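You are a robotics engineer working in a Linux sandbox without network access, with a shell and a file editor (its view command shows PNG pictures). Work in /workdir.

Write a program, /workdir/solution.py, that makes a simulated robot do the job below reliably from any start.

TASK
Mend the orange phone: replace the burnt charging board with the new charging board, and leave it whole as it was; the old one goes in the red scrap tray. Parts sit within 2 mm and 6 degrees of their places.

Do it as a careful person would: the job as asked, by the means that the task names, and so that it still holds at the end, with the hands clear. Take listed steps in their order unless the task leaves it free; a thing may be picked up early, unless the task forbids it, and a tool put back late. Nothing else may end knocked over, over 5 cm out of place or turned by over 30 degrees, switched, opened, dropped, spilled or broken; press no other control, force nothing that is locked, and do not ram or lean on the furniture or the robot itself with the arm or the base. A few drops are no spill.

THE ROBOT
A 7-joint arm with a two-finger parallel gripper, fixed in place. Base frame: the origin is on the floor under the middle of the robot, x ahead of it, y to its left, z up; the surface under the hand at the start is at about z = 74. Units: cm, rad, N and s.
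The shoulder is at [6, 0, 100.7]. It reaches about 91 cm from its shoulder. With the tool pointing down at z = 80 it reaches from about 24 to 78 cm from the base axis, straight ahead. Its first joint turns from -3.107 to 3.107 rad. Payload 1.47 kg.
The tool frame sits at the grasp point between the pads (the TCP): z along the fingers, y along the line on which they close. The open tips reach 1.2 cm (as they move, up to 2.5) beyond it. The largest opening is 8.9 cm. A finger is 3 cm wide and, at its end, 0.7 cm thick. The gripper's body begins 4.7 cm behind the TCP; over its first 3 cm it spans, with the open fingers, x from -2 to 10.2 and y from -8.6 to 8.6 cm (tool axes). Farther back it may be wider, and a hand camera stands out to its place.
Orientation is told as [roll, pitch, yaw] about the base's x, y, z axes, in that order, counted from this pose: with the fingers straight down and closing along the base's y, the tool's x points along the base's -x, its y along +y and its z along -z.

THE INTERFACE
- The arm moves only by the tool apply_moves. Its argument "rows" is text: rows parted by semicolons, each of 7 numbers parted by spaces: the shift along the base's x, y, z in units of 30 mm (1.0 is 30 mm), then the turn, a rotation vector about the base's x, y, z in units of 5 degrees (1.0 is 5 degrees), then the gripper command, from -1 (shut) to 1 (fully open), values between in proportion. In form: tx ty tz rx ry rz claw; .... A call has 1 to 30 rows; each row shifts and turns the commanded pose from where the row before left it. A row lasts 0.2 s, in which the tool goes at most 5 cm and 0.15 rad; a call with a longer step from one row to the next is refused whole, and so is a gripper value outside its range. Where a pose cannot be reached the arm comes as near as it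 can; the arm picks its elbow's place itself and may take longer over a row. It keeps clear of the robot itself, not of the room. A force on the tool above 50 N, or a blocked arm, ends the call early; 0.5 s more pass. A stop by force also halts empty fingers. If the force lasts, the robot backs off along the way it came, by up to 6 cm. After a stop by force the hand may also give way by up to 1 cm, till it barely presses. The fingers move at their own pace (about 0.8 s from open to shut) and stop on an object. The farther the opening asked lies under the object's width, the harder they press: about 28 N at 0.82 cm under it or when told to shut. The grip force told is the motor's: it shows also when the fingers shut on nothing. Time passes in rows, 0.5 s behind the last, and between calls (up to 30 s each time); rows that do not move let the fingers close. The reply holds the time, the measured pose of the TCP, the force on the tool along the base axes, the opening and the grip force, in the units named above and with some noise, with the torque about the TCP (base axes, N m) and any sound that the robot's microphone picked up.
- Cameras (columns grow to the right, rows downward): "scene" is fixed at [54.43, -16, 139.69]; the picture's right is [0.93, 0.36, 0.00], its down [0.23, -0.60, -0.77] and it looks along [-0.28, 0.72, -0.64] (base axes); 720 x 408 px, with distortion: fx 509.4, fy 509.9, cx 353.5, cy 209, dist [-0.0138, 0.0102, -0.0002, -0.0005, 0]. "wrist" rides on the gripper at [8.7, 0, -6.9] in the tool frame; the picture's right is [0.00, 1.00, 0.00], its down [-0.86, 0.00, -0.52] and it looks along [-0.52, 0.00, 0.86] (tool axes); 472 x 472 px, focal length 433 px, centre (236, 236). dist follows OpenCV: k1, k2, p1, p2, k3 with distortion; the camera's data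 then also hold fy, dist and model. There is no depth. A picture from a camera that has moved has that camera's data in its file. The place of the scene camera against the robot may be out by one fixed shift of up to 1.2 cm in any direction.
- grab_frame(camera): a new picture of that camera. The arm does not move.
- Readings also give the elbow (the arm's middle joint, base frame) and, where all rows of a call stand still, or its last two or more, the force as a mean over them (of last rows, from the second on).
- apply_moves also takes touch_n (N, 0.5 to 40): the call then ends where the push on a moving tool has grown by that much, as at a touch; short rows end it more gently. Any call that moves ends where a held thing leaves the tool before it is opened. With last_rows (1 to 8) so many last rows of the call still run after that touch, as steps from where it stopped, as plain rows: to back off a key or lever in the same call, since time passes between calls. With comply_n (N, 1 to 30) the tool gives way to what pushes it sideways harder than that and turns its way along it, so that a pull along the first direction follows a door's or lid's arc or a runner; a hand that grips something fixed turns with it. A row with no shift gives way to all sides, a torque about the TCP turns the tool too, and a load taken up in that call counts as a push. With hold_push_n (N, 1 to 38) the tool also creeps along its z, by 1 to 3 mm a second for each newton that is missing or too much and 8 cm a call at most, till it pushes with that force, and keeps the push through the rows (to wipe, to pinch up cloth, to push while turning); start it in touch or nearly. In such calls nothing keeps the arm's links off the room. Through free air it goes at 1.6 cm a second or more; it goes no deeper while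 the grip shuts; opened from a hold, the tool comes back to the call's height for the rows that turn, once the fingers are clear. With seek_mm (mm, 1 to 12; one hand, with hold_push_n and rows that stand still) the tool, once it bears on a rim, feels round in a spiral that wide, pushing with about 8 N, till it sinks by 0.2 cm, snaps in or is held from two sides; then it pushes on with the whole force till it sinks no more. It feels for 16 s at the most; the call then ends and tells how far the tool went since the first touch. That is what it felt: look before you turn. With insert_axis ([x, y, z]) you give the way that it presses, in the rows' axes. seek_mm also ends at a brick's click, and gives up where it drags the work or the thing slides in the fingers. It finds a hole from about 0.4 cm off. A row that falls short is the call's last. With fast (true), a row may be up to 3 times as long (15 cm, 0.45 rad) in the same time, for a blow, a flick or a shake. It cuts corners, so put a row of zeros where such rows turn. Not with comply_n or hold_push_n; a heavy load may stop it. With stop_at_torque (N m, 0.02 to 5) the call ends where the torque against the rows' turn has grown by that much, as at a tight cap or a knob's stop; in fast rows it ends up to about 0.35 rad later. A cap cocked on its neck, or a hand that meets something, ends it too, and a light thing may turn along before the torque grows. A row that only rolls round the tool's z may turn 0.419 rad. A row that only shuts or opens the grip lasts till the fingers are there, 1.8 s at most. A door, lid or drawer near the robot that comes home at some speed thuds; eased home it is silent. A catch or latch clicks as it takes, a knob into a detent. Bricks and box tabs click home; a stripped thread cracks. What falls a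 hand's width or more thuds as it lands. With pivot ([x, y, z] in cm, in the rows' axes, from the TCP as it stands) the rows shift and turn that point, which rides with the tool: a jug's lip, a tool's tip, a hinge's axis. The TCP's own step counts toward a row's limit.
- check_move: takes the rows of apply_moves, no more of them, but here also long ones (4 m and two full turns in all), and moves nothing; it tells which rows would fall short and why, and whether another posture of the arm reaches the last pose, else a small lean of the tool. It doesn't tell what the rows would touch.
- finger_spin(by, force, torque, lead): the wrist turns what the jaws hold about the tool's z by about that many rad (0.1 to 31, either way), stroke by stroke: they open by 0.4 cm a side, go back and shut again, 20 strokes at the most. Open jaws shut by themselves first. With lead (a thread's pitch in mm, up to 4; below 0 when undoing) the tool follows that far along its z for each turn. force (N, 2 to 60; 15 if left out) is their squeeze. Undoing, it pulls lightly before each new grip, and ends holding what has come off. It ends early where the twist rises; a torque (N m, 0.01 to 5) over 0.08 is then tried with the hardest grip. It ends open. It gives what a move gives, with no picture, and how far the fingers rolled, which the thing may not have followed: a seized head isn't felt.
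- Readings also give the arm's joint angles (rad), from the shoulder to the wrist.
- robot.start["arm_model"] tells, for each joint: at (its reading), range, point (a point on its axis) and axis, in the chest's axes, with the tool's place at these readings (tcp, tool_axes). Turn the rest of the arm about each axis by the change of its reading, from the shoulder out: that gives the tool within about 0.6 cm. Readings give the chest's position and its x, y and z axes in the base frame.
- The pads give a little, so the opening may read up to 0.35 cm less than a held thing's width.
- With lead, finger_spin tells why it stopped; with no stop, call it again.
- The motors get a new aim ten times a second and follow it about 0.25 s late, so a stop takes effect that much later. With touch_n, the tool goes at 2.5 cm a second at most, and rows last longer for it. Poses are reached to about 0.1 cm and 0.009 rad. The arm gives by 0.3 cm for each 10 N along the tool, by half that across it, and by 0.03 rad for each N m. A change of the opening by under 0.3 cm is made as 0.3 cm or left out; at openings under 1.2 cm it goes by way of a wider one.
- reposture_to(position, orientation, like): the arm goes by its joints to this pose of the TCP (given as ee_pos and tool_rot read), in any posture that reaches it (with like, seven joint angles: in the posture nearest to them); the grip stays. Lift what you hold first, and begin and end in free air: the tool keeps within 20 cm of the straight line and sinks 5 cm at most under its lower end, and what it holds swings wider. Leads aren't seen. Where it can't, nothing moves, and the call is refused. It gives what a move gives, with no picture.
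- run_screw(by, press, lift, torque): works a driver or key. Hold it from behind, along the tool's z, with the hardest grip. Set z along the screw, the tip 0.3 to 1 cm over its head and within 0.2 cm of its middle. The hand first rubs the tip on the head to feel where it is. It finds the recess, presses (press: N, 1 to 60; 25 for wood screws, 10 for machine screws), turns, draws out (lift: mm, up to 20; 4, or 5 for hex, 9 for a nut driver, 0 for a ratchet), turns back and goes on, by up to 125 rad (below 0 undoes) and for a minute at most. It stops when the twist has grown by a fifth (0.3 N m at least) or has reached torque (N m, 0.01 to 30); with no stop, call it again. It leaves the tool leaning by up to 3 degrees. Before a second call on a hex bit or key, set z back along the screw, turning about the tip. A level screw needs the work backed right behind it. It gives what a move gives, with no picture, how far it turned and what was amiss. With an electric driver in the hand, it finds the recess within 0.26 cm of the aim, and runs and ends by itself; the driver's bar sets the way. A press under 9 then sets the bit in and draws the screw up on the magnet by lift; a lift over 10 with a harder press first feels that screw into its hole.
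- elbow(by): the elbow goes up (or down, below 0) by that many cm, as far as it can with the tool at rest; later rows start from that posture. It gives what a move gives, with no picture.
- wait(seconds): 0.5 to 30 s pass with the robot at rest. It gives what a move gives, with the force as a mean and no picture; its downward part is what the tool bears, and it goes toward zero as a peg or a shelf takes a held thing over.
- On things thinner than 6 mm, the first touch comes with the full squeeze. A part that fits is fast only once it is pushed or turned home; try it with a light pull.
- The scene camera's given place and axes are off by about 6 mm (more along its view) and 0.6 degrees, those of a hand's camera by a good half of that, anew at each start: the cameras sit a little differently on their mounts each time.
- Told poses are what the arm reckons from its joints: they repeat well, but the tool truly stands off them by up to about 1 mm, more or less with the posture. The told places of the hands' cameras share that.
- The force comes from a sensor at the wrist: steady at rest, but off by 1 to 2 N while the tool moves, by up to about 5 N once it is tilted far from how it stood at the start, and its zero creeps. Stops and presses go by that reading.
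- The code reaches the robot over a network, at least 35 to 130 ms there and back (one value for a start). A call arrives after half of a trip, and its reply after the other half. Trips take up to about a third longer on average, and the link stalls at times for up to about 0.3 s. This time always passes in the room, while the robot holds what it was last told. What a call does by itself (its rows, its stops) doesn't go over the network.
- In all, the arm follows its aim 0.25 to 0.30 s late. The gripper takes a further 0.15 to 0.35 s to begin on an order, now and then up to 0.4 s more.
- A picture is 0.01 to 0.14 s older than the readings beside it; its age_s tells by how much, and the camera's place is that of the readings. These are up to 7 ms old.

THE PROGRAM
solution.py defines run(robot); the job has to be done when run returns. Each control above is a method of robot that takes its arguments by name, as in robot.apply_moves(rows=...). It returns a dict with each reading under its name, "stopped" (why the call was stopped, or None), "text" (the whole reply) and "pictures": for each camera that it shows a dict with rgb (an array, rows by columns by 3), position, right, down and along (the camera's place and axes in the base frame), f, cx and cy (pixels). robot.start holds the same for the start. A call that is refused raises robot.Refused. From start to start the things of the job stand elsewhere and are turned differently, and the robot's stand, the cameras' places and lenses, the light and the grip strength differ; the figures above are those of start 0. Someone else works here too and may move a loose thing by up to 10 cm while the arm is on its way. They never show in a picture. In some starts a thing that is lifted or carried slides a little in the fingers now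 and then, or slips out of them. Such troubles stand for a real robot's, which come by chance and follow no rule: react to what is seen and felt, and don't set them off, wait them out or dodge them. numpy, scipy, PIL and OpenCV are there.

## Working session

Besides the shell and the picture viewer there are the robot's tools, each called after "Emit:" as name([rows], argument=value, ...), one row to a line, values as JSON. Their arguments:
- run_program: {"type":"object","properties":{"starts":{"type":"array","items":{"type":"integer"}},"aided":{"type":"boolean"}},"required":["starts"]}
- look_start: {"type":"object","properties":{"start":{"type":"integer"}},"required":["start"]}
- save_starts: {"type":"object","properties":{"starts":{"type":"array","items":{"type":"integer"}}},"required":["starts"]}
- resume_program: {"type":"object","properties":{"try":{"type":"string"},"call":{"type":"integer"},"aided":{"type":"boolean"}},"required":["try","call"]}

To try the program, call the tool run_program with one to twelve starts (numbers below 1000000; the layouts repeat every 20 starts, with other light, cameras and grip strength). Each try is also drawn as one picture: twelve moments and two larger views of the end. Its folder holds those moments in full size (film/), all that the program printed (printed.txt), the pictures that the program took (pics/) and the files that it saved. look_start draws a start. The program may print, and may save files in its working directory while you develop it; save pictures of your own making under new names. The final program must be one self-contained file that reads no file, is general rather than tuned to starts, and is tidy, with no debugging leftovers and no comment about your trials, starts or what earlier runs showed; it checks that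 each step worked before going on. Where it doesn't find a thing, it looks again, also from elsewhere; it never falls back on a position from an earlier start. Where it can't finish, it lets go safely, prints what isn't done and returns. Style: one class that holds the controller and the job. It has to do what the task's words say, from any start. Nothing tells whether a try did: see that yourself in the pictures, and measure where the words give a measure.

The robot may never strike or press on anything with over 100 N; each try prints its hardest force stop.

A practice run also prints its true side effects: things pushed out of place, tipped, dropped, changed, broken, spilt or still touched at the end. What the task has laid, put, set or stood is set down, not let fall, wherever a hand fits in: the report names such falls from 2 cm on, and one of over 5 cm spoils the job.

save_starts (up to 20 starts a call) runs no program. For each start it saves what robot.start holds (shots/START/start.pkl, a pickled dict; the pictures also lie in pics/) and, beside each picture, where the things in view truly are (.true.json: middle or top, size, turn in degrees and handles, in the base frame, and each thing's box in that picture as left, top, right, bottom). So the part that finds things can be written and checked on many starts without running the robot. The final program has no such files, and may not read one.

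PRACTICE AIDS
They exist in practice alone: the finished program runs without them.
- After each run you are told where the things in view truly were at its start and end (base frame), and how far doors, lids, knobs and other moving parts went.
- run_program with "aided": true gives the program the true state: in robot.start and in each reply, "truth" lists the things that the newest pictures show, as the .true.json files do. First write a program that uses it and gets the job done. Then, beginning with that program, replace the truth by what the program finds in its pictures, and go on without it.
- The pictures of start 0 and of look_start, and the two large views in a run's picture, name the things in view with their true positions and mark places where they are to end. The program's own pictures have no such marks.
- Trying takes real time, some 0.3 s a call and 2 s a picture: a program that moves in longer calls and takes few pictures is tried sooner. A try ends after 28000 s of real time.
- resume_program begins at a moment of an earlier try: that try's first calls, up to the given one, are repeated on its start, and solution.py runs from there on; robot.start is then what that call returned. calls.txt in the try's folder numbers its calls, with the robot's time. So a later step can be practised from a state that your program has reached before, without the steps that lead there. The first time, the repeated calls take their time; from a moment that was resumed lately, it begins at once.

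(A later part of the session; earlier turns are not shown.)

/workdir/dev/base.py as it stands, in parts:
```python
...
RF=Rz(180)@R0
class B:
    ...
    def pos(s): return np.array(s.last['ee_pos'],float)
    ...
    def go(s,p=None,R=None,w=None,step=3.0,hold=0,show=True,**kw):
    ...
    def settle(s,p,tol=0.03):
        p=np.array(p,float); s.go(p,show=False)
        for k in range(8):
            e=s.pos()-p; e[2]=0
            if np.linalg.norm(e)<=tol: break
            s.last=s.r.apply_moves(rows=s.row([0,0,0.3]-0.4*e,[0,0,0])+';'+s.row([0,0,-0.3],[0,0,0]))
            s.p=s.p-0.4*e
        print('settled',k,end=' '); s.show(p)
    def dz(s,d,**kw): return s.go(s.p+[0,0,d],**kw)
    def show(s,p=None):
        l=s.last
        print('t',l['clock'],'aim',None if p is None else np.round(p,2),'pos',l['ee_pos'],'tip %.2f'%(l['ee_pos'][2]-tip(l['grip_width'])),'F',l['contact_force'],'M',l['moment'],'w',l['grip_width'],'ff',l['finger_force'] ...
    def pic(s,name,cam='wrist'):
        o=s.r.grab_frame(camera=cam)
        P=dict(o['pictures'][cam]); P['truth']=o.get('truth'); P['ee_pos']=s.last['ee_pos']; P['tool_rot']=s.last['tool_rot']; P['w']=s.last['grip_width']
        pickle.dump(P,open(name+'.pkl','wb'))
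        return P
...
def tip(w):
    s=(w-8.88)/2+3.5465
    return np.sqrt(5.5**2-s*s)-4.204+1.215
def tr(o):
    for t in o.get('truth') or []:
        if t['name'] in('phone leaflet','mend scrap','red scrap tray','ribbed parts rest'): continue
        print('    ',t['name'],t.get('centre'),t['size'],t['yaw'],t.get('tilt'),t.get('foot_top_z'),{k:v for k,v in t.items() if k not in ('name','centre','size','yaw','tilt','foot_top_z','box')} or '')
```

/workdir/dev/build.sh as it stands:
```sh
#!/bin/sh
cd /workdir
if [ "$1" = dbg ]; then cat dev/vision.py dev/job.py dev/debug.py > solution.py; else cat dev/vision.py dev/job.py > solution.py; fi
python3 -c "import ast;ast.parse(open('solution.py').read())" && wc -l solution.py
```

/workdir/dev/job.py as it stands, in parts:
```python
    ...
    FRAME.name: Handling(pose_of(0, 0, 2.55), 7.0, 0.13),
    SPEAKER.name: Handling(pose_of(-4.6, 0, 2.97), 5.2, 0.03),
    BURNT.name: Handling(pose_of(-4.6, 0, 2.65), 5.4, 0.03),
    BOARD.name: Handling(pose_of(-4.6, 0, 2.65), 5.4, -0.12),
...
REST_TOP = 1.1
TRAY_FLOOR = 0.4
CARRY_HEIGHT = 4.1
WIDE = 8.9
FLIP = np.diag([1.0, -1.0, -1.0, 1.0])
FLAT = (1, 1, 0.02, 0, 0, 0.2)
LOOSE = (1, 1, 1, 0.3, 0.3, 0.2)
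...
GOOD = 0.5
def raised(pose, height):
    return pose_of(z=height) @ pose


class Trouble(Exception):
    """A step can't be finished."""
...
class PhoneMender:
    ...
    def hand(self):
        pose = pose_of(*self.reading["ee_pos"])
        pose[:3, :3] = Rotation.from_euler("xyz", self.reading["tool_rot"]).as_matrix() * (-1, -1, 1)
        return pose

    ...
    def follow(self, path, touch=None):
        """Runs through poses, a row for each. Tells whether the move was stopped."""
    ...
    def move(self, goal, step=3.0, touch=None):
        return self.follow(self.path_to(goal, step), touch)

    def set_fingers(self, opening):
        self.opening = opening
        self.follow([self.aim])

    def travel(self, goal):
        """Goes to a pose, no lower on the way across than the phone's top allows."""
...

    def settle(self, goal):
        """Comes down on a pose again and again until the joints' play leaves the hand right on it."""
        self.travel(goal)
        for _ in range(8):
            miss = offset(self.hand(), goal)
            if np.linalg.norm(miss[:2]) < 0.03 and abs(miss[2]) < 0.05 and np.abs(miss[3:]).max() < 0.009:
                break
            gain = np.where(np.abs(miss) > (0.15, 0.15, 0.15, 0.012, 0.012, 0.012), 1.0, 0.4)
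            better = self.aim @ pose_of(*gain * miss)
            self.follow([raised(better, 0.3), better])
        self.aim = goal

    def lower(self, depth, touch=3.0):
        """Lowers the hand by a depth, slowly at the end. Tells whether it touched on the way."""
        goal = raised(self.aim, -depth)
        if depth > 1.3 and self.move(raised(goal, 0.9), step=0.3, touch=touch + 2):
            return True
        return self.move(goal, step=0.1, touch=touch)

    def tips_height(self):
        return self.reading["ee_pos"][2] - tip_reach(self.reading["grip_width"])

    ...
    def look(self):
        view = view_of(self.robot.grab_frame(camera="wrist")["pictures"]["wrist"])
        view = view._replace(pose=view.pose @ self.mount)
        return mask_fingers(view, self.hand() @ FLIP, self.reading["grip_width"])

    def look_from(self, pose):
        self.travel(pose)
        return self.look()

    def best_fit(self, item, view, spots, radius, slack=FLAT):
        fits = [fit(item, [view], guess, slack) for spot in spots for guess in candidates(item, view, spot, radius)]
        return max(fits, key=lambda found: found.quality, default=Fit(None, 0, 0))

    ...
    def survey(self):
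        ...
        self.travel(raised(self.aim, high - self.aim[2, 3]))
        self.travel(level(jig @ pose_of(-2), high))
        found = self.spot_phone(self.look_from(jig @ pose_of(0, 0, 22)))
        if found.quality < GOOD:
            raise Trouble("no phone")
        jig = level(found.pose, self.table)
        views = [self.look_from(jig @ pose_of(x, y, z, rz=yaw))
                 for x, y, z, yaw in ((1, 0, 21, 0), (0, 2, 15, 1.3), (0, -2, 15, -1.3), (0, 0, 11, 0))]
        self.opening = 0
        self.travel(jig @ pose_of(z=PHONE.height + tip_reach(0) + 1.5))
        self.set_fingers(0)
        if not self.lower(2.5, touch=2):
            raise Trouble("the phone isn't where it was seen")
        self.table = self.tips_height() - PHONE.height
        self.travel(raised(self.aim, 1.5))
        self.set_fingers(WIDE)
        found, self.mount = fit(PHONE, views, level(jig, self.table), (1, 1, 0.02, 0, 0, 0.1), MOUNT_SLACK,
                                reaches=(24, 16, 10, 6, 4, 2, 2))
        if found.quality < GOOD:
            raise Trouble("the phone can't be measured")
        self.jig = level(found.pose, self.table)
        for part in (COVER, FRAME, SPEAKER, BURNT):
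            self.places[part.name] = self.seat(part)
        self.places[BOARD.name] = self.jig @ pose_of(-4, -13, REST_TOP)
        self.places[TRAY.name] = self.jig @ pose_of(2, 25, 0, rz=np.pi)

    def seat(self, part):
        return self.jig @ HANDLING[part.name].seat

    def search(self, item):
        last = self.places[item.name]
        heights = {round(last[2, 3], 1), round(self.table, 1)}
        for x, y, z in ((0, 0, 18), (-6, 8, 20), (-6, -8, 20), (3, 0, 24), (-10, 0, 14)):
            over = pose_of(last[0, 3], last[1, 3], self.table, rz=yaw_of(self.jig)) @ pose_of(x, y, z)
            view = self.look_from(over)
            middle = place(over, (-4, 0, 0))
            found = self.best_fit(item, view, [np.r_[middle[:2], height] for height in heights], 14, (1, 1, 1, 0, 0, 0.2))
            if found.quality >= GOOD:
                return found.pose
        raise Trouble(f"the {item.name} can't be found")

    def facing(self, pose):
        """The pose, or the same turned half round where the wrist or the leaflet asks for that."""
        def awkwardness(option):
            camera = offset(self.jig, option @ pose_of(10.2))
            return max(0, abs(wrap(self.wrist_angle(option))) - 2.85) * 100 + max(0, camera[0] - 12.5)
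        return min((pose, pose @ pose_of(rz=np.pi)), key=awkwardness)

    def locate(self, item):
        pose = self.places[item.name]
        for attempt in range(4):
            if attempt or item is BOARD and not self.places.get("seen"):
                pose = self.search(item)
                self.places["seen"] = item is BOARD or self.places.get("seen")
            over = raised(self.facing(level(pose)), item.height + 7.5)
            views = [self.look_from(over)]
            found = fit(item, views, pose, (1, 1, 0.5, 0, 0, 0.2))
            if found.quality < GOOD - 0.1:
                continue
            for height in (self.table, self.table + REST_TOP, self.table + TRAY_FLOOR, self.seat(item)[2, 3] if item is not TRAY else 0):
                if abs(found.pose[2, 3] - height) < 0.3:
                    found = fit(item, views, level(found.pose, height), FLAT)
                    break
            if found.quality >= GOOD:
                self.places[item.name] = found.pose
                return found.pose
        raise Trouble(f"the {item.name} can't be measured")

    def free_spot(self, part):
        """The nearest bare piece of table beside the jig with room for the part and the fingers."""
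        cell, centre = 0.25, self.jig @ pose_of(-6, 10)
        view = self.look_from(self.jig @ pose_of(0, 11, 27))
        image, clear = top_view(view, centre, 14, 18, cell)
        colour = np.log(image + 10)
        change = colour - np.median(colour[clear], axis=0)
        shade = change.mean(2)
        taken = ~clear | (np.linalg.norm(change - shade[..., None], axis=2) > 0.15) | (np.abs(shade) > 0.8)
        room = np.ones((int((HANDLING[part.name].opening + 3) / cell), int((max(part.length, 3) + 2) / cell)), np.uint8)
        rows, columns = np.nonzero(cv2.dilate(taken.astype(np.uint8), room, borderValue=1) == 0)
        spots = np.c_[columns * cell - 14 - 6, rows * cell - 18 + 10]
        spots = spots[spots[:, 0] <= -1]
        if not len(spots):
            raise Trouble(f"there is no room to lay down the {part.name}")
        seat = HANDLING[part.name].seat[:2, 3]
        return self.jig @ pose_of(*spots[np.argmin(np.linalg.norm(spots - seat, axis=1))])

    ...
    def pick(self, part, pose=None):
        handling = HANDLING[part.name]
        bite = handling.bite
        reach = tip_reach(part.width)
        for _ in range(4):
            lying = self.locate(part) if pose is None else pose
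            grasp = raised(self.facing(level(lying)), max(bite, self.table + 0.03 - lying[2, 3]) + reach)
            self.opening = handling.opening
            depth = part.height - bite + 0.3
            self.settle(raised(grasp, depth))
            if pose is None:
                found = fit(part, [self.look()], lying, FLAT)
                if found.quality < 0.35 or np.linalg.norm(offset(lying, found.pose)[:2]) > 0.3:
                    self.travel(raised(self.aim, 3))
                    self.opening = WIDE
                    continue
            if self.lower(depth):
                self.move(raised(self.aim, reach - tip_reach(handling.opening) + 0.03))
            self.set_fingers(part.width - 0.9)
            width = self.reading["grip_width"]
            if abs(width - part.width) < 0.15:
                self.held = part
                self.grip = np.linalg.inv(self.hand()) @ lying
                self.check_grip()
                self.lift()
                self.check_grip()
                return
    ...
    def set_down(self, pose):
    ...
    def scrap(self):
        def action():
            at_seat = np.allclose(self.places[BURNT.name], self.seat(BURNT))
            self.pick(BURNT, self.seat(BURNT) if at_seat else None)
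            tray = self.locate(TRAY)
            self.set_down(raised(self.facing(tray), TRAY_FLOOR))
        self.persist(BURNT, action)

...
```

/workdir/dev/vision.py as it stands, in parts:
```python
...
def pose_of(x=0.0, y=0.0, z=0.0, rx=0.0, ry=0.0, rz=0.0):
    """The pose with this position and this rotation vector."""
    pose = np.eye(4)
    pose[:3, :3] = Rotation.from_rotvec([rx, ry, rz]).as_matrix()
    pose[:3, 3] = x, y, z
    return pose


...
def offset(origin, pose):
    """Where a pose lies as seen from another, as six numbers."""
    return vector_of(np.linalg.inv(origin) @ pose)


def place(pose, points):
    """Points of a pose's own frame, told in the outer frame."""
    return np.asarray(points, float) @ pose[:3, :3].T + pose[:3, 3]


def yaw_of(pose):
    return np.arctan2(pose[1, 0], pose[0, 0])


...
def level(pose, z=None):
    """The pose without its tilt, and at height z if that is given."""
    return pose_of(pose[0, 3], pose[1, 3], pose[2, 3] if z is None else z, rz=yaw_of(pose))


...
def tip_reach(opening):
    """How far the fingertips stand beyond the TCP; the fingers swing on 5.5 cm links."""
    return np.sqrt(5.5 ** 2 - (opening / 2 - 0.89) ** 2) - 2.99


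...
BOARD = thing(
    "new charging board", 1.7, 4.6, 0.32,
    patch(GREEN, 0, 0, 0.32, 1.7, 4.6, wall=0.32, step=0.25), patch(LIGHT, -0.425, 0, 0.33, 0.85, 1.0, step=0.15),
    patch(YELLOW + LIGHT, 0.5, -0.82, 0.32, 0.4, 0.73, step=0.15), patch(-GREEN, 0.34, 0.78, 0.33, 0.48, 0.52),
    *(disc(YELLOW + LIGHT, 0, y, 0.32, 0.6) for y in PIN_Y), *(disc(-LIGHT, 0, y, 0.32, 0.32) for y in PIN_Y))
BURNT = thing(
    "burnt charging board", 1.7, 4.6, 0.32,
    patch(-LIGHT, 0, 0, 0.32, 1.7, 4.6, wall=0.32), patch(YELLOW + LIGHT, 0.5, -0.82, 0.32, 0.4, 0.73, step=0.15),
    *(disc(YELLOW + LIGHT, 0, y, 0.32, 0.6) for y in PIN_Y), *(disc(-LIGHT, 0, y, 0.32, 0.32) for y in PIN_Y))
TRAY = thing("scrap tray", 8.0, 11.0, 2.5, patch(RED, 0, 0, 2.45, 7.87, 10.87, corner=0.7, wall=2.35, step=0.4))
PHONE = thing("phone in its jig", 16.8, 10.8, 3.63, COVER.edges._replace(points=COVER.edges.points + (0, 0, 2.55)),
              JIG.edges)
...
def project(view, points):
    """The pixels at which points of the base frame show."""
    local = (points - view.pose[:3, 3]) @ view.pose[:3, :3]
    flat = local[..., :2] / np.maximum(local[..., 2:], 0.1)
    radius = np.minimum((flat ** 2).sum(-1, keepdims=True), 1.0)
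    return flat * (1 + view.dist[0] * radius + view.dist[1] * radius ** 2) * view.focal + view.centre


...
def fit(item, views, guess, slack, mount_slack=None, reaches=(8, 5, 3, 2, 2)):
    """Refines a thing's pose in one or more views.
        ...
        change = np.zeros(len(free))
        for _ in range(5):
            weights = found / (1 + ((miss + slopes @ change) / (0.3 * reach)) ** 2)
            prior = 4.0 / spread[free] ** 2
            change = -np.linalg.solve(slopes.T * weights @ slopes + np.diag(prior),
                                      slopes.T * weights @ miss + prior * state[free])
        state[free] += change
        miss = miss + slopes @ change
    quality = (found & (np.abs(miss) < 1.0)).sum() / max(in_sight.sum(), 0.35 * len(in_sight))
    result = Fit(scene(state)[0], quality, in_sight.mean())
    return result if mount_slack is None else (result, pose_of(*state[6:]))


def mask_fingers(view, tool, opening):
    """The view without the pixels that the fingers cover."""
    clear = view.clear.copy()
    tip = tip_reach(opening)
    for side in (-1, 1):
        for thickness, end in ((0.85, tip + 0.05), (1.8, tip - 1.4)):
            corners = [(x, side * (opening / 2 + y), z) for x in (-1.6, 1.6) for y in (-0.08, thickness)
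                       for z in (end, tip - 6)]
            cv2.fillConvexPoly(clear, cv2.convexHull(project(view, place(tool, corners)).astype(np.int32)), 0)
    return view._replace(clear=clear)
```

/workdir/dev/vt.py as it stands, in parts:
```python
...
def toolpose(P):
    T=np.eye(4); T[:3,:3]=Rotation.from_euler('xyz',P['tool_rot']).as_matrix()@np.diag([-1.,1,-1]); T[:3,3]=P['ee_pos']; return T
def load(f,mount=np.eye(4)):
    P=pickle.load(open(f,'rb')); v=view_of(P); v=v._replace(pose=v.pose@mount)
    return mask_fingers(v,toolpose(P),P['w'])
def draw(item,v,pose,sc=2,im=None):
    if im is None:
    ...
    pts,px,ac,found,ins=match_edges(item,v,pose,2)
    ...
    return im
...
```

View /workdir/pics/a.png

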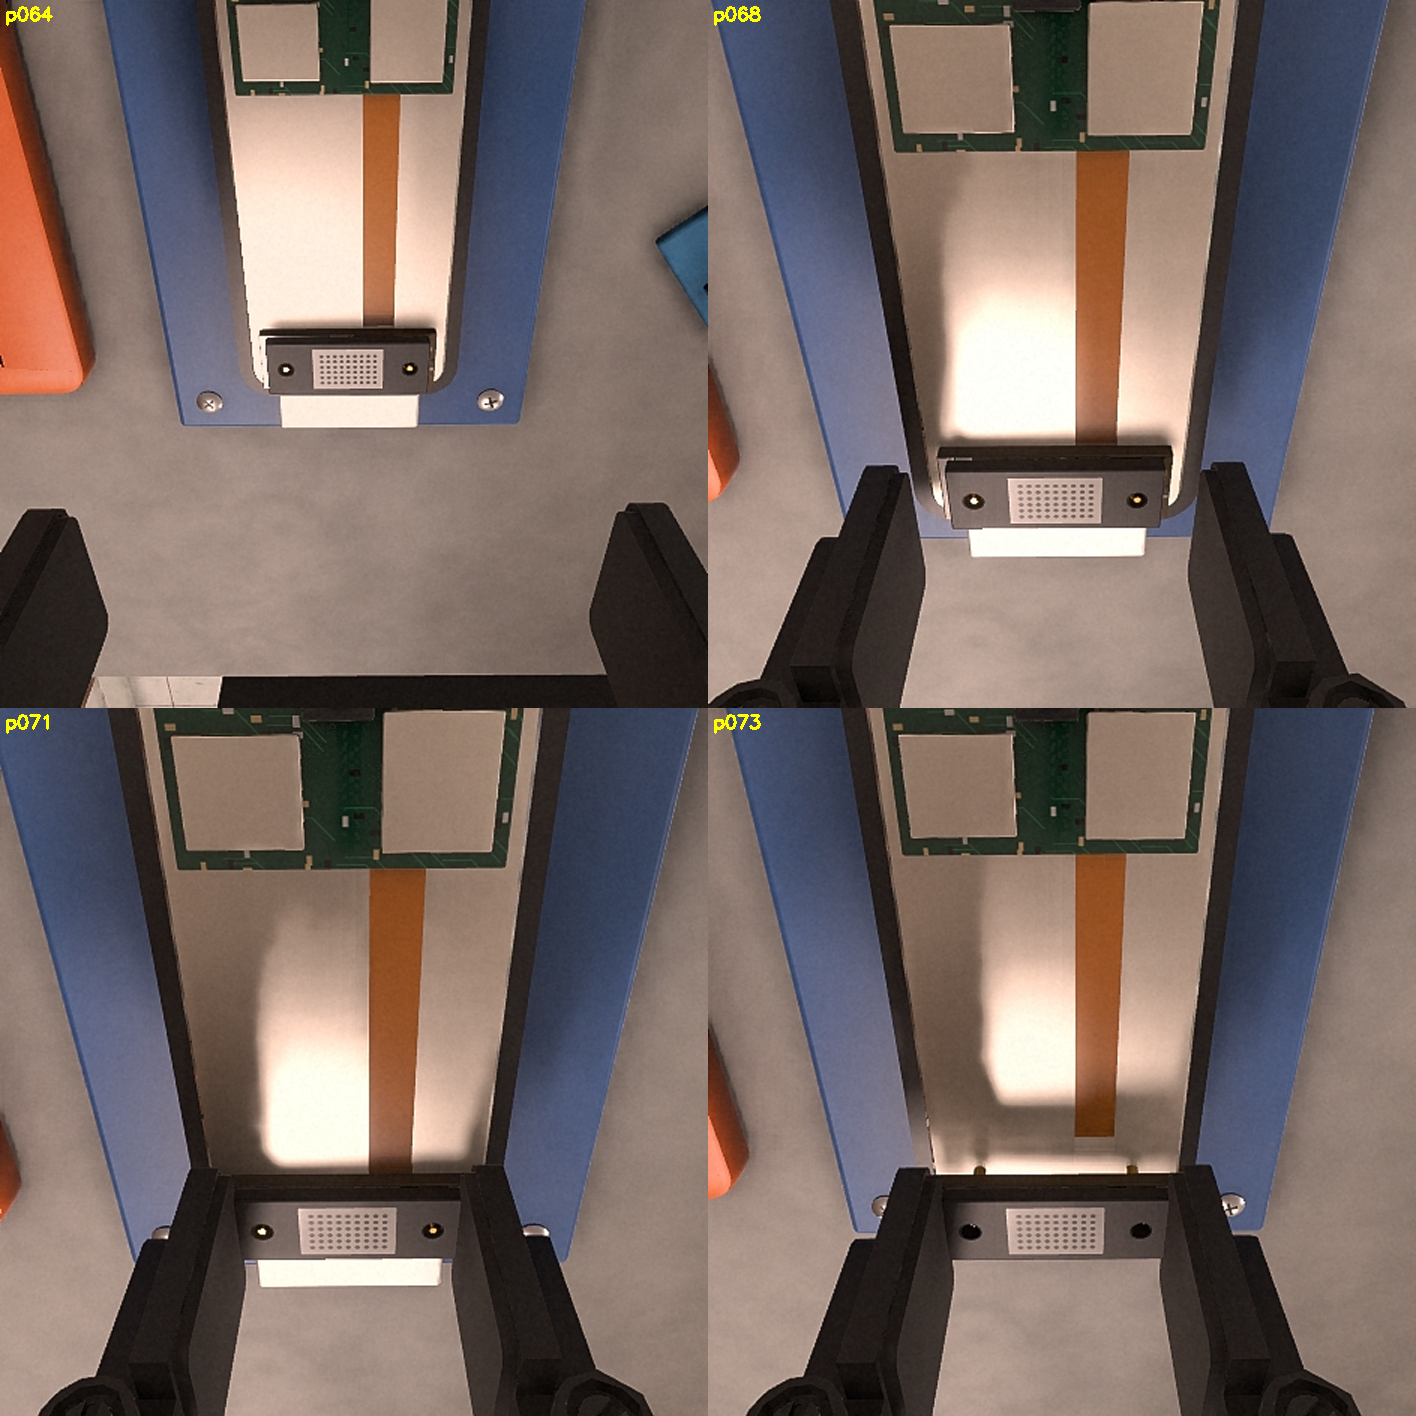

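```bash
cd /workdir && cat > dev/e11.py <<'E'
def run(robot):
    b=B(robot,w=5.2); b.R=RF
    b.show()
    z0=b.p.copy()
    def trial(tips,ask,step,name):
        b.settle([42.38,13.96,80.0])
        b.go([b.p[0],b.p[1],b.p[2]-(b.pos()[2]-tips-tip(4.2))],step=0.1)
        b.go(w=ask)
        b.dz(1.1,step=step)
        tr(b.pic(name))
        b.dz(-1.1,step=0.1); b.go(w=5.2); b.dz(1)
    trial(77.07,3.3,0.3,'a')
    trial(77.01,3.3,0.1,'b')
    trial(77.01,3.7,0.3,'c')
    trial(76.98,3.3,0.3,'d')
    trial(77.12,3.3,0.3,'e')
E
cat dev/base.py dev/e11.py > solution.py
```

```text
(no output)
```

Emit:
resume_program(try="runs/012_start7", call=67, aided=true)

```text
start 7: the program ran to its end; ended at 163 s after 57 calls; force stops 0; side effects: none; picture: runs/013_start7/film.png
truly, at the start (base frame, cm): new charging board middle [43.4, 1.2, 75.3], turned 39.0 degrees; inner frame middle [47.0, 14.0, 77.0], turned -90.0 degrees; orange back cover middle [47.0, 14.0, 77.1], turned -90.0 degrees; mend scrap top [51.5, 41.0, 74.4], turned -87.0 degrees; ribbed parts rest middle [47.2, -3.5, 74.5], turned -51.0 degrees; phone leaflet middle [70.5, 11.9, 87.3], turned -94.0 degrees; red scrap tray middle [51.5, 41.0, 75.2], turned -87.0 degrees
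truly, at the end (base frame, cm): new charging board middle [43.4, 1.2, 75.3], turned 39.0 degrees; loudspeaker middle [42.4, 14.0, 77.2], turned -90.0 degrees; white battery middle [39.7, 33.3, 74.6], turned -90.0 degrees; inner frame middle [40.5, 33.3, 74.5], turned -90.0 degrees; orange back cover middle [46.0, 24.9, 74.5], turned -90.0 degrees; burnt charging board middle [42.4, 13.9, 76.8], turned -90.0 degrees; mend scrap top [51.5, 41.0, 74.4], turned -87.0 degrees; ribbed parts rest middle [47.2, -3.5, 74.5], turned -51.0 degrees; phone leaflet middle [70.5, 11.9, 87.3], turned -94.0 degrees; red scrap tray middle [51.5, 41.0, 75.2], turned -87.0 degrees
 80.42] pos [42.38, 13.95, 80.42] tip 78.19 F [-0.2, -0.1, -0.3] M [0.03, -0.04, -0.01] w 5.24 ff 0.1  
settled 7 t 142.6 aim [42.38 13.96 80.  ] pos [42.42, 13.97, 80.02] tip 77.79 F [-0.1, 0.0, -0.1] M [0.0, -0.01, 0.0] w 5.24 ff 0.1  
t 144.6 aim [42.33 13.94 79.34] pos [42.4, 13.99, 79.4] tip 77.17 F [0.0, 0.2, 0.3] M [-0.02, -0.01, 0.0] w 5.24 ff 0.1  
t 146.5 aim [42.33 13.94 79.34] pos [42.41, 13.99, 79.4] tip 77.02 F [-0.3, 0.2, 0.2] M [-0.04, -0.05, 0.0] w 4.21 ff 27.6  
t 147.9 aim [42.33 13.94 80.44] pos [42.37, 13.96, 80.45] tip 78.07 F [0.0, -0.1, -0.2] M [0.02, 0.0, -0.01] w 4.21 ff 27.4  
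     new charging board [43.4, 1.2, 75.3] [4.6, 1.7, 0.3] 39.0 0 [75.1, 75.4] 
     loudspeaker [42.4, 14.0, 78.2] [4.2, 1.6, 0.4] -90.0 0 [78.0, 78.4] 
     orange back cover [46.0, 24.9, 74.5] [5.9, 11.9, 1.1] -90.0 0 [74.0, 75.1] 
     burnt charging board [42.4, 13.9, 76.8] [4.6, 1.7, 0.3] -90.0 0 [76.6, 77.0] 
t 150.8 aim [42.33 13.94 79.34] pos [42.4, 13.99, 79.38] tip 77.00 F [-0.1, -0.1, 1.2] M [0.05, -0.07, 0.0] w 4.21 ff 27.9  
t 152.0 aim [42.33 13.94 79.34] pos [42.4, 13.99, 79.38] tip 77.14 F [-0.4, -0.1, 0.1] M [0.03, -0.06, 0.0] w 5.21 ff 0.0  
t 152.8 aim [42.33 13.94 80.34] pos [42.36, 13.97, 80.41] tip 78.17 F [-0.2, -0.1, 0.1] M [0.0, -0.03, -0.01] w 5.21 ff 0.0  
settled 0 t 153.6 aim [42.38 13.96 80.  ] pos [42.38, 13.97, 80.05] tip 77.81 F [-0.1, 0.0, -0.1] M [0.0, -0.03, -0.01] w 5.21 ff 0.0  
t 155.4 aim [42.38 13.96 79.45] pos [42.42, 14.03, 79.55] tip 77.31 F [-0.4, 0.1, 0.5] M [-0.01, -0.06, 0.0] w 5.21 ff 0.1  
t 156.6 aim [42.38 13.96 79.45] pos [42.52, 14.05, 79.78] tip 77.32 F [0.0, -1.0, 4.9] M [0.05, 0.04, -0.01] w 3.27 ff 0.1  
t 158.0 aim [42.38 13.96 80.55] pos [42.39, 13.99, 80.62] tip 78.16 F [-0.2, -0.4, 0.0] M [0.07, -0.03, 0.0] w 3.27 ff 0.1  
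     new charging board [43.4, 1.2, 75.3] [4.6, 1.7, 0.3] 39.0 0 [75.1, 75.4] 
     loudspeaker [42.4, 14.0, 77.2] [4.2, 1.6, 0.4] -90.0 0 [77.0, 77.3] 
     orange back cover [46.0, 24.9, 74.5] [5.9, 11.9, 1.1] -90.0 0 [74.0, 75.1] 
     burnt charging board [42.4, 13.9, 76.8] [4.6, 1.7, 0.3] -90.0 0 [76.6, 77.0] 
t 160.9 aim [42.38 13.96 79.45] pos [42.43, 14.01, 79.78] tip 77.32 F [-1.5, -0.9, 5.3] M [0.04, 0.0, 0.01] w 3.27 ff 0.0  
t 162.5 aim [42.38 13.96 79.45] pos [42.41, 14.01, 79.78] tip 77.54 F [0.1, 0.0, 0.4] M [0.01, 0.01, 0.0] w 5.21 ff 0.0  
t 163.3 aim [42.38 13.96 80.45] pos [42.38, 14.0, 80.53] tip 78.29 F [-0.2, 0.0, -0.1] M [0.0, -0.03, 0.0] w 5.21 ff 0.1
```

```bash
cd /workdir && grep -v "cover\|new ch\|battery\|frame" runs/013_start7/printed.txt | cut -c1-170 | head -32
```

```text
t 91.8 aim None pos [42.33, 13.94, 79.99] tip 77.75 F [-0.3, -0.1, 0.0] M [0.02, -0.04, 0.0] w 5.21 ff 0.1  
settled 7 t 99.7 aim [42.38 13.96 80.  ] pos [42.4, 13.96, 80.03] tip 77.79 F [-0.1, 0.3, -0.1] M [-0.04, -0.02, -0.01] w 5.21 ff 0.0  
t 101.5 aim [42.35 13.96 79.42] pos [42.37, 13.96, 79.38] tip 77.14 F [-0.3, 0.1, 0.0] M [-0.01, -0.04, -0.01] w 5.21 ff 0.1  
t 102.9 aim [42.35 13.96 79.42] pos [42.37, 13.96, 79.39] tip 77.01 F [-0.2, 0.2, 0.4] M [-0.04, -0.05, -0.01] w 4.21 ff 23.0  
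t 104.3 aim [42.35 13.96 80.52] pos [42.34, 13.97, 80.5] tip 78.12 F [-0.1, -0.1, 0.0] M [0.02, -0.02, -0.01] w 4.21 ff 22.9  
     loudspeaker [42.4, 14.0, 78.3] [4.2, 1.6, 0.4] -90.0 0 [78.1, 78.5] 
     burnt charging board [42.4, 14.0, 76.8] [4.6, 1.7, 0.3] -90.0 0 [76.6, 77.0] 
t 107.2 aim [42.35 13.96 79.42] pos [42.38, 13.96, 79.45] tip 77.07 F [-0.3, 0.2, 0.3] M [-0.03, -0.04, 0.0] w 4.21 ff 22.7  
t 108.4 aim [42.35 13.96 79.42] pos [42.38, 13.96, 79.45] tip 77.21 F [-0.5, 0.1, 0.4] M [-0.03, -0.06, 0.01] w 5.21 ff 0.1  
t 109.2 aim [42.35 13.96 80.42] pos [42.39, 13.9, 80.41] tip 78.17 F [0.2, 0.0, 0.0] M [-0.01, 0.04, -0.01] w 5.21 ff 0.1  
settled 2 t 112.0 aim [42.38 13.96 80.  ] pos [42.4, 13.97, 80.02] tip 77.78 F [-0.1, 0.1, 0.1] M [-0.01, -0.01, 0.0] w 5.21 ff 0.0  
t 114.0 aim [42.32 13.93 79.37] pos [42.37, 13.94, 79.34] tip 77.10 F [-0.5, -0.2, 0.0] M [0.02, -0.08, -0.01] w 5.21 ff 0.1  
t 115.4 aim [42.32 13.93 79.37] pos [42.39, 13.96, 79.39] tip 77.01 F [-0.1, 0.6, 1.4] M [0.02, -0.03, -0.01] w 4.21 ff 22.0  
t 118.2 aim [42.32 13.93 80.47] pos [42.35, 13.96, 80.5] tip 78.12 F [-0.1, 0.3, -0.2] M [-0.04, -0.03, 0.0] w 4.21 ff 23.1  
     loudspeaker [42.4, 14.0, 78.3] [4.2, 1.6, 0.4] -90.0 0 [78.1, 78.5] 
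     burnt charging board [42.4, 13.9, 76.8] [4.6, 1.7, 0.3] -90.0 0 [76.6, 77.0] 
t 121.1 aim [42.32 13.93 79.37] pos [42.37, 13.98, 79.39] tip 77.01 F [-0.2, 0.1, 0.4] M [0.0, -0.03, 0.0] w 4.21 ff 22.9  
t 122.2 aim [42.32 13.93 79.37] pos [42.37, 13.98, 79.39] tip 77.15 F [-0.2, 0.1, 0.3] M [-0.01, -0.03, -0.01] w 5.21 ff 0.0  
t 123.0 aim [42.32 13.93 80.37] pos [42.34, 13.97, 80.37] tip 78.13 F [-0.3, 0.0, -0.2] M [0.0, -0.04, 0.0] w 5.21 ff 0.0  
settled 0 t 123.8 aim [42.38 13.96 80.  ] pos [42.36, 13.97, 79.97] tip 77.73 F [-0.3, -0.2, 0.0] M [0.02, -0.06, -0.01] w 5.21 ff 0.1  
t 125.6 aim [42.38 13.96 79.42] pos [42.42, 13.96, 79.38] tip 77.14 F [-0.2, 0.0, -0.3] M [0.01, -0.03, 0.0] w 5.21 ff 0.0  
t 127.6 aim [42.38 13.96 79.42] pos [42.42, 13.96, 79.39] tip 77.01 F [-0.2, 0.0, -0.1] M [0.01, -0.03, 0.0] w 4.21 ff 16.4  
t 129.0 aim [42.38 13.96 80.52] pos [42.38, 13.99, 80.51] tip 78.13 F [-0.6, 0.1, -0.1] M [-0.01, -0.09, -0.01] w 4.21 ff 15.9  
     loudspeaker [42.4, 14.0, 78.2] [4.2, 1.6, 0.4] -90.0 0 [78.1, 78.4] 
     burnt charging board [42.4, 13.9, 76.8] [4.6, 1.7, 0.3] -90.0 0 [76.6, 77.0] 
t 131.9 aim [42.38 13.96 79.42] pos [42.44, 13.98, 79.48] tip 77.10 F [-0.5, 0.0, 0.0] M [-0.01, -0.07, -0.01] w 4.21 ff 16.6  
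t 133.1 aim [42.38 13.96 79.42] pos [42.44, 13.98, 79.48] tip 77.25 F [-0.6, 0.1, 0.2] M [-0.02, -0.08, -0.01] w 5.24 ff 0.0  
t 133.9 aim [42.38 13.96 80.42] pos [42.38, 13.95, 80.42] tip 78.19 F [-0.2, -0.1, -0.3] M [0.03, -0.04, -0.01] w 5.24 ff 0.1  
settled 7 t 142.6 aim [42.38 13.96 80.  ] pos [42.42, 13.97, 80.02] tip 77.79 F [-0.1, 0.0, -0.1] M [0.0, -0.01, 0.0] w 5.24 ff 0.1  
t 144.6 aim [42.33 13.94 79.34] pos [42.4, 13.99, 79.4] tip 77.17 F [0.0, 0.2, 0.3] M [-0.02, -0.01, 0.0] w 5.24 ff 0.1  
t 146.5 aim [42.33 13.94 79.34] pos [42.41, 13.99, 79.4] tip 77.02 F [-0.3, 0.2, 0.2] M [-0.04, -0.05, 0.0] w 4.21 ff 27.6  
t 147.9 aim [42.33 13.94 80.44] pos [42.37, 13.96, 80.45] tip 78.07 F [0.0, -0.1, -0.2] M [0.02, 0.0, -0.01] w 4.21 ff 27.4  
```

```bash
cd /workdir && python3 - <<'E'
s=open('dev/job.py').read()
old=s[s.index("    def settle(self, goal):"):s.index("    def lower(")]
new='''    def settle(self, goal, sideways=0.03, height=0.1):
        """Comes down on a pose again and again until the joints' play leaves the hand right on it."""
        self.travel(goal)
        limits = np.array([sideways, sideways, height, 0.009, 0.009, 0.009])
        for _ in range(12):
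            miss = offset(self.hand(), goal)
            if (np.abs(miss) <= limits).all():
                break
            gain = np.where(np.abs(miss) > (0.15, 0.15, 0.15, 0.012, 0.012, 0.012), 0.8, 0.4)
            better = self.aim @ pose_of(*gain * miss)
            self.follow([raised(better, 0.3), better])
        self.aim = goal

'''
s=s.replace(old,new)
s=s.replace('''        self.opening = 0
        self.travel(jig @ pose_of(z=PHONE.height + tip_reach(0) + 1.5))
        self.set_fingers(0)
''','''        self.opening = 3.5
        self.travel(jig @ pose_of(z=PHONE.height + tip_reach(3.5) + 1.5))
''')
s=s.replace("self.settle(raised(grasp, depth))","self.settle(raised(grasp, depth), 0.1)")
s=s.replace('''                self.move(raised(self.aim, reach - tip_reach(handling.opening) + 0.03))
''','''                grasp = raised(grasp, self.tips_height() + reach - grasp[2, 3])
            self.settle(grasp, 0.08, 0.03)
''')
s=s.replace("5.2, 0.03)","5.2, 0.06)").replace("5.4, 0.03)","5.4, 0.0)").replace("self.table + 0.03 - lying[2, 3]","self.table - lying[2, 3]")
open('dev/job.py','w').write(s)
E
dev/build.sh dbg
```

```text
765 solution.py
```

Emit:
run_program(starts=[7], aided=true)

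```text
start 7: the program ran to its end; ended at 145 s after 93 calls; force stops 0; side effects: mend burnt is still touched; picture: runs/014_start7/film.png
truly, at the start (base frame, cm): new charging board middle [43.4, 1.2, 75.3], turned 39.0 degrees; inner frame middle [47.0, 14.0, 77.0], turned -90.0 degrees; orange back cover middle [47.0, 14.0, 77.1], turned -90.0 degrees; mend scrap top [51.5, 41.0, 74.4], turned -87.0 degrees; ribbed parts rest middle [47.2, -3.5, 74.5], turned -51.0 degrees; phone leaflet middle [70.5, 11.9, 87.3], turned -94.0 degrees; red scrap tray middle [51.5, 41.0, 75.2], turned -87.0 degrees
truly, at the end (base frame, cm): new charging board middle [43.4, 1.2, 75.3], turned 39.0 degrees; loudspeaker middle [35.8, 13.8, 74.2], turned -90.0 degrees; white battery middle [39.6, 33.2, 74.6], turned -90.0 degrees; inner frame middle [40.4, 33.2, 74.5], turned -90.0 degrees; orange back cover middle [45.9, 25.0, 74.5], turned -90.0 degrees; burnt charging board middle [51.4, 40.9, 81.2], turned 93.0 degrees; mend scrap top [51.5, 41.0, 74.4], turned -87.0 degrees; red scrap tray middle [51.5, 41.0, 75.2], turned -87.0 degrees; phone leaflet middle [70.5, 11.9, 87.3], turned -94.0 degrees
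76.65] yaw 0.6 tilt 0.0 q 0.84 shown 0.83 
77 t103 lift<pick<scrap [42.31, 13.88, 80.43] tip 78.10 F [-0.2, 0.1, -0.4] w 4.59 ff 22.3 q7 0.4  
78 PIC check_grip<pick<scrap
        TRUE burnt charging board [42.3, 13.9, 78.2] -90.0 0 [78.1, 78.4]
   fit check_grip<pick<scrap burnt charging board: [42.23 13.84 78.09] yaw 0.7 tilt 0.1 q 0.71 shown 0.83 
81 PIC locate<scrap
        TRUE burnt charging board [48.8, 38.9, 81.8] 90.0 0 [81.6, 82.0]
   fit locate<scrap scrap tray: [48.87 38.95 74.01] yaw -179.3 tilt 0.0 q 0.21 shown 0.88 
83 PIC search<locate<scrap
        TRUE burnt charging board [48.9, 38.9, 89.8] -90.0 0 [89.6, 89.9]
   best scrap tray: [51.28 40.84 73.63] yaw -176.7 tilt 0.0 q 0.76 shown 1.00
85 PIC locate<scrap
        TRUE burnt charging board [51.3, 41.0, 81.5] 93.0 0 [81.3, 81.6]
   fit locate<scrap scrap tray: [50.99 40.88 74.11] yaw -176.6 tilt 0.0 q 0.60 shown 0.89 
   fit locate<scrap scrap tray: [51.08 40.89 74.01] yaw -176.1 tilt 0.0 q 0.40 shown 0.89 
87 PIC search<locate<scrap
        TRUE burnt charging board [48.9, 38.9, 89.8] -90.0 0 [89.6, 89.9]
   best scrap tray: [51.27 40.85 73.59] yaw 3.3 tilt 0.0 q 0.76 shown 1.00
89 PIC locate<scrap
        TRUE burnt charging board [51.4, 40.9, 81.2] 93.0 0 [81.0, 81.4]
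   fit locate<scrap scrap tray: [50.77 40.89 74.11] yaw 3.4 tilt 0.0 q 0.60 shown 0.89 
   fit locate<scrap scrap tray: [50.87 40.87 74.01] yaw 3.8 tilt 0.0 q 0.40 shown 0.89 
91 PIC search<locate<scrap
        TRUE burnt charging board [48.9, 38.9, 89.7] -90.0 0 [89.5, 89.9]
   best scrap tray: [51.24 40.86 73.56] yaw 3.3 tilt 0.0 q 0.76 shown 1.00
93 PIC locate<scrap
        TRUE burnt charging board [51.4, 41.0, 81.2] 93.0 0 [81.0, 81.4]
   fit locate<scrap scrap tray: [50.78 40.92 74.11] yaw 3.3 tilt 0.0 q 0.60 shown 0.89 
   fit locate<scrap scrap tray: [50.87 40.89 74.01] yaw 3.6 tilt 0.0 q 0.39 shown 0.89 
Traceback (most recent call last):
  File "solution.py", line 763, in run
    try: r.job.mend()
         ~~~~~~~~~~^^
  File "solution.py", line 703, in mend
    self.scrap()
    ~~~~~~~~~~^^
  File "solution.py", line 658, in scrap
    self.persist(BURNT, action)
    ~~~~~~~~~~~~^^^^^^^^^^^^^^^
  File "solution.py", line 638, in persist
    return action()
  File "solution.py", line 656, in action
    tray = self.locate(TRAY)
  File "solution.py", line 549, in locate
    raise Trouble(f"the {item.name} can't be measured")
<run_path>.Trouble: the scrap tray can't be measured
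END table 74.00222701834657 calls 93
```

```bash
cd /workdir && cat > dev/ov.py <<'E'
"""ov.py out scale cols  file:ITEM[:x,y,z,yaw] ... overlay of a model at the true (or given) pose"""
from vt import *
import vision
NAMES={'COVER':'orange back cover','FRAME':'inner frame','SPEAKER':'loudspeaker','BOARD':'new charging board','BURNT':'burnt charging board','TRAY':'red scrap tray'}
def true_pose(P,key):
    for t in P['truth']:
        if t['name']==NAMES[key]:
            return pose_of(t['centre'][0],t['centre'][1],t['foot_top_z'][0],rz=np.radians(t['yaw']+90))
if __name__=='__main__':
    ims=[]; sc=float(sys.argv[2]); cols=int(sys.argv[3])
    for a in sys.argv[4:]:
        f,key,*rest=a.split(':'); P=pickle.load(open(f,'rb')); v=load(f,P['mount']); item=getattr(vision,key)
        if rest: x=[float(q) for q in rest[0].split(',')]; pose=pose_of(*x[:3],rz=np.radians(x[3]))
        else: pose=true_pose(P,key)
        ims.append(draw(item,v,pose,sc))
    while len(ims)%cols: ims.append(np.zeros_like(ims[0]))
    cv2.imwrite(sys.argv[1],np.vstack([np.hstack(ims[i:i+cols]) for i in range(0,len(ims),cols)]))
E
python3 dev/ov.py pics/a.png 2 2 runs/014_start7/p083.pkl:TRAY runs/014_start7/p085.pkl:TRAY
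```

```text
(no output)
```

View /workdir/pics/a.png

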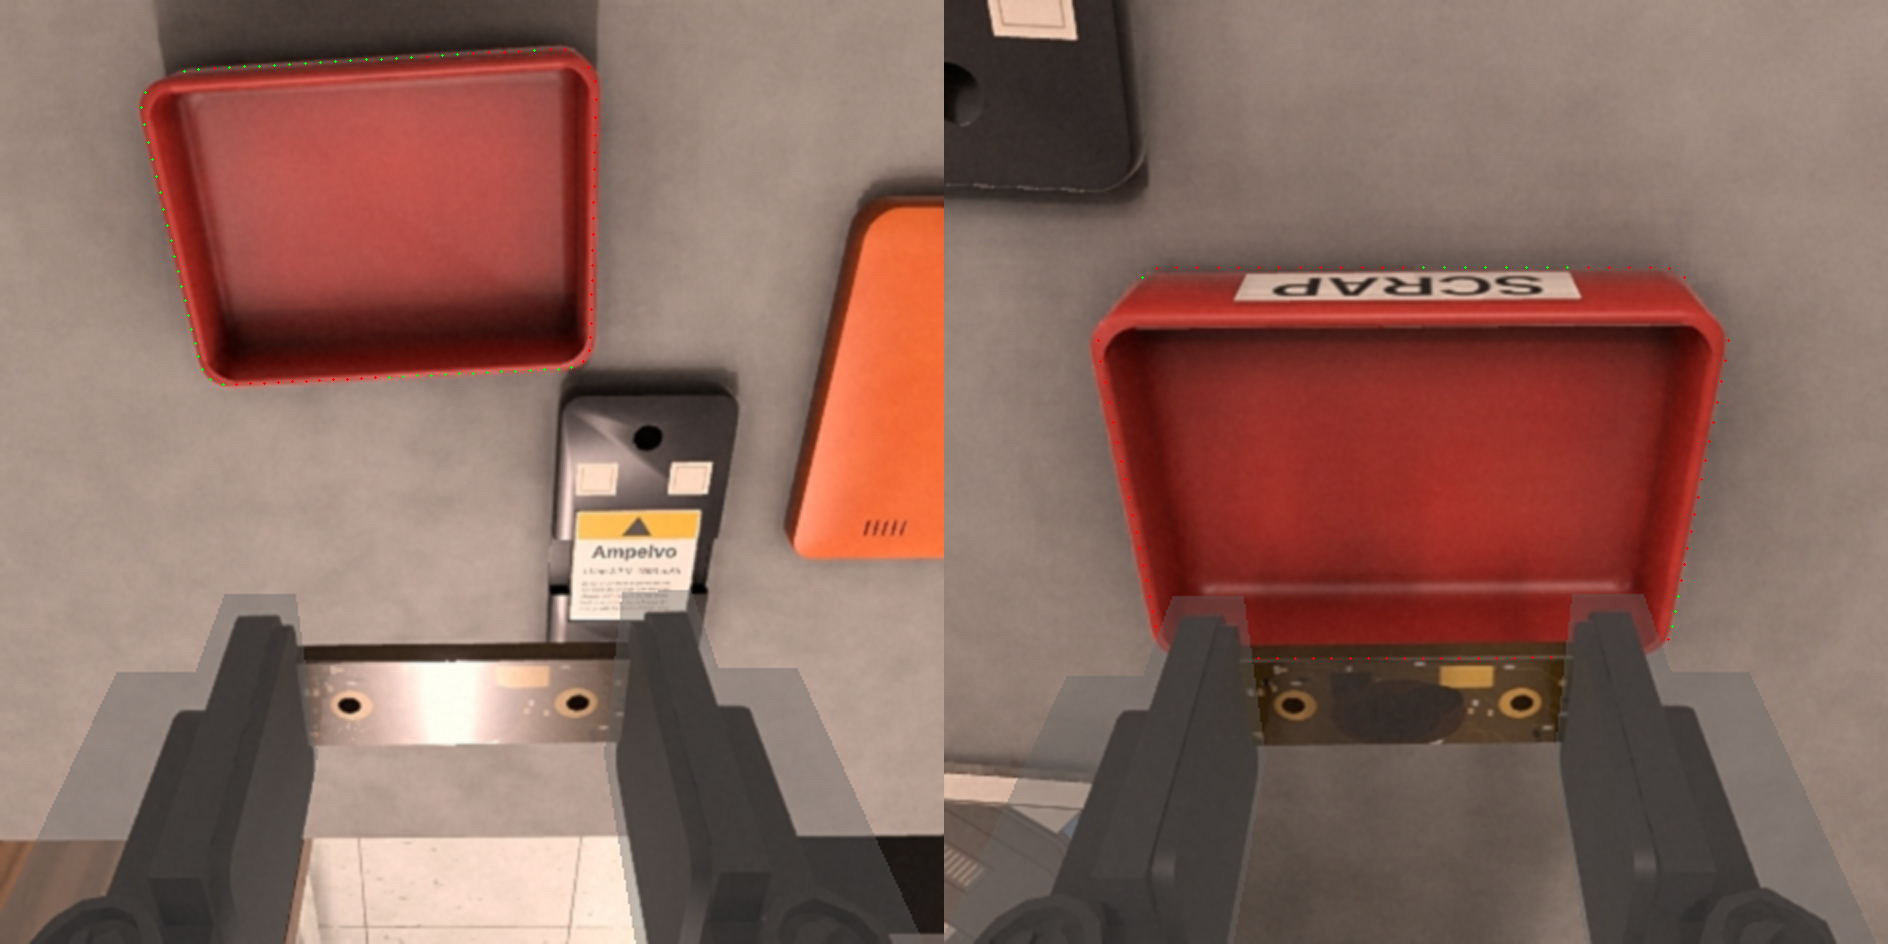

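```bash
cd /workdir && python3 - <<'E'
s=open('dev/vision.py').read()
s=s.replace('''    quality = (found & (np.abs(miss) < 1.0)).sum()''','''    distance = np.mean([np.linalg.norm(view.pose[:3, 3] - guess[:3, 3]) for view in views])
    tolerance = np.clip(0.01 * min(item.length, item.width) * views[0].focal[0] / distance, 1.0, 1.8)
    quality = (found & (np.abs(miss) < tolerance)).sum()''')
old=s[s.index("def mask_fingers("):]
new='''def without(view, pose, xs, ys, zs):
    """The view without the pixels that a box covers."""
    corners = place(pose, [(x, y, z) for x in xs for y in ys for z in zs])
    clear = view.clear.copy()
    cv2.fillConvexPoly(clear, cv2.convexHull(project(view, corners).astype(np.int32)), 0)
    return view._replace(clear=clear)


def without_fingers(view, hand, opening):
    tip = -tip_reach(opening)
    for side in (-1, 1):
        for thickness, end in ((0.85, tip - 0.05), (1.6, tip + 1.8)):
            ys = side * (opening / 2 + np.array([-0.08, thickness]))
            view = without(view, hand, (-1.6, 1.6), ys, (end, tip + 6))
    return view
'''
s=s.replace(old,new)
open('dev/vision.py','w').write(s)
s=open('dev/vt.py').read()
s=s.replace("mask_fingers(v,toolpose(P),P['w'])","without_fingers(v,toolpose(P)@np.diag([1.,-1,-1,1]),P['w'])")
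open('dev/vt.py','w').write(s)

s=open('dev/job.py').read()
s=s.replace("mask_fingers(view, self.hand() @ FLIP, self.reading[\"grip_width\"])","without_fingers(view, self.hand(), self.reading[\"grip_width\"])")
s=s.replace("FLIP = np.diag([1.0, -1.0, -1.0, 1.0])\n","")
old=s[s.index("    def search(self, item):"):s.index("    def facing(")]
new='''    def sightings(self, item):
        """Where a thing may be: where it was last, then whatever looks like it from further up."""
        last = self.places.get(item.name)
        if last is not None:
            yield last
        else:
            last = self.jig @ (pose_of(2, 24) if item is TRAY else pose_of(-4, -13, REST_TOP))
        heights = {round(last[2, 3], 1), round(self.table, 1)}
        for x, y, z, yaw in ((2, 0, 19, 0), (-6, 8, 20, 0), (-6, -8, 20, 0), (0, 2, 19, 1.5), (0, -2, 19, -1.5)):
            over = pose_of(last[0, 3], last[1, 3], self.table, rz=yaw_of(self.jig)) @ pose_of(x, y, z, rz=yaw)
            view = self.look_from(over)
            middle = place(over, (-4, 0, 0))
            found = self.best_fit(item, view, [np.r_[middle[:2], height] for height in heights], 14, (1, 1, 1, 0, 0, 0.2))
            if found.quality >= 0.4:
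                yield found.pose

    def measure(self, item, guess):
        over = raised(self.facing(level(guess)), item.height + 7.5)
        views = [self.look_from(over)]
        found = fit(item, views, guess, (1, 1, 0.5, 0, 0, 0.2))
        levels = [self.table + height for height in (0, TRAY_FLOOR, REST_TOP)]
        if item is not TRAY:
            levels.append(self.seat(item)[2, 3])
        height = min(levels, key=lambda height: abs(height - found.pose[2, 3]))
        if abs(height - found.pose[2, 3]) < 0.25:
            found = fit(item, views, level(found.pose, height), FLAT)
            if found.quality >= GOOD:
                return found.pose
        if found.quality < 0.3:
            return None
        views += [self.look_from(over @ pose_of(-1, 0, 1, rz=yaw)) for yaw in (-0.7, 0.7)]
        found = fit(item, views, found.pose, LOOSE, reaches=(12, 8, 5, 3, 2, 2))
        return found.pose if found.quality >= GOOD else None

    def locate(self, item):
        for guess in self.sightings(item):
            pose = self.measure(item, guess)
            if pose is not None:
                self.places[item.name] = pose
                return pose
        raise Trouble(f"the {item.name} can't be found")

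'''
s=s.replace(old,new)
old=s[s.index("    def locate(self, item):\n        pose = self.places"):s.index("    def free_spot(")]
s=s.replace(old,"")
s=s.replace('''        self.places[BOARD.name] = self.jig @ pose_of(-4, -13, REST_TOP)
        self.places[TRAY.name] = self.jig @ pose_of(2, 25, 0, rz=np.pi)
''','')
s=s.replace('''            at_seat = np.allclose(self.places[BURNT.name], self.seat(BURNT))
            self.pick(BURNT, self.seat(BURNT) if at_seat else None)
            tray = self.locate(TRAY)
            self.set_down(raised(self.facing(tray), TRAY_FLOOR))
''','''            tray = self.facing(level(self.locate(TRAY), self.table))
            self.pick(BURNT)
            self.travel(raised(tray @ np.linalg.inv(self.grip), CARRY_HEIGHT))
            view = without(self.look(), self.hand() @ self.grip, (-1, 1), (-2.4, 2.4), (0, 0.4))
            found = fit(TRAY, [view], tray, FLAT)
            self.set_down(raised(tray, TRAY_FLOOR))
''')
open('dev/job.py','w').write(s)
E
dev/build.sh dbg
```

```text
781 solution.py
```

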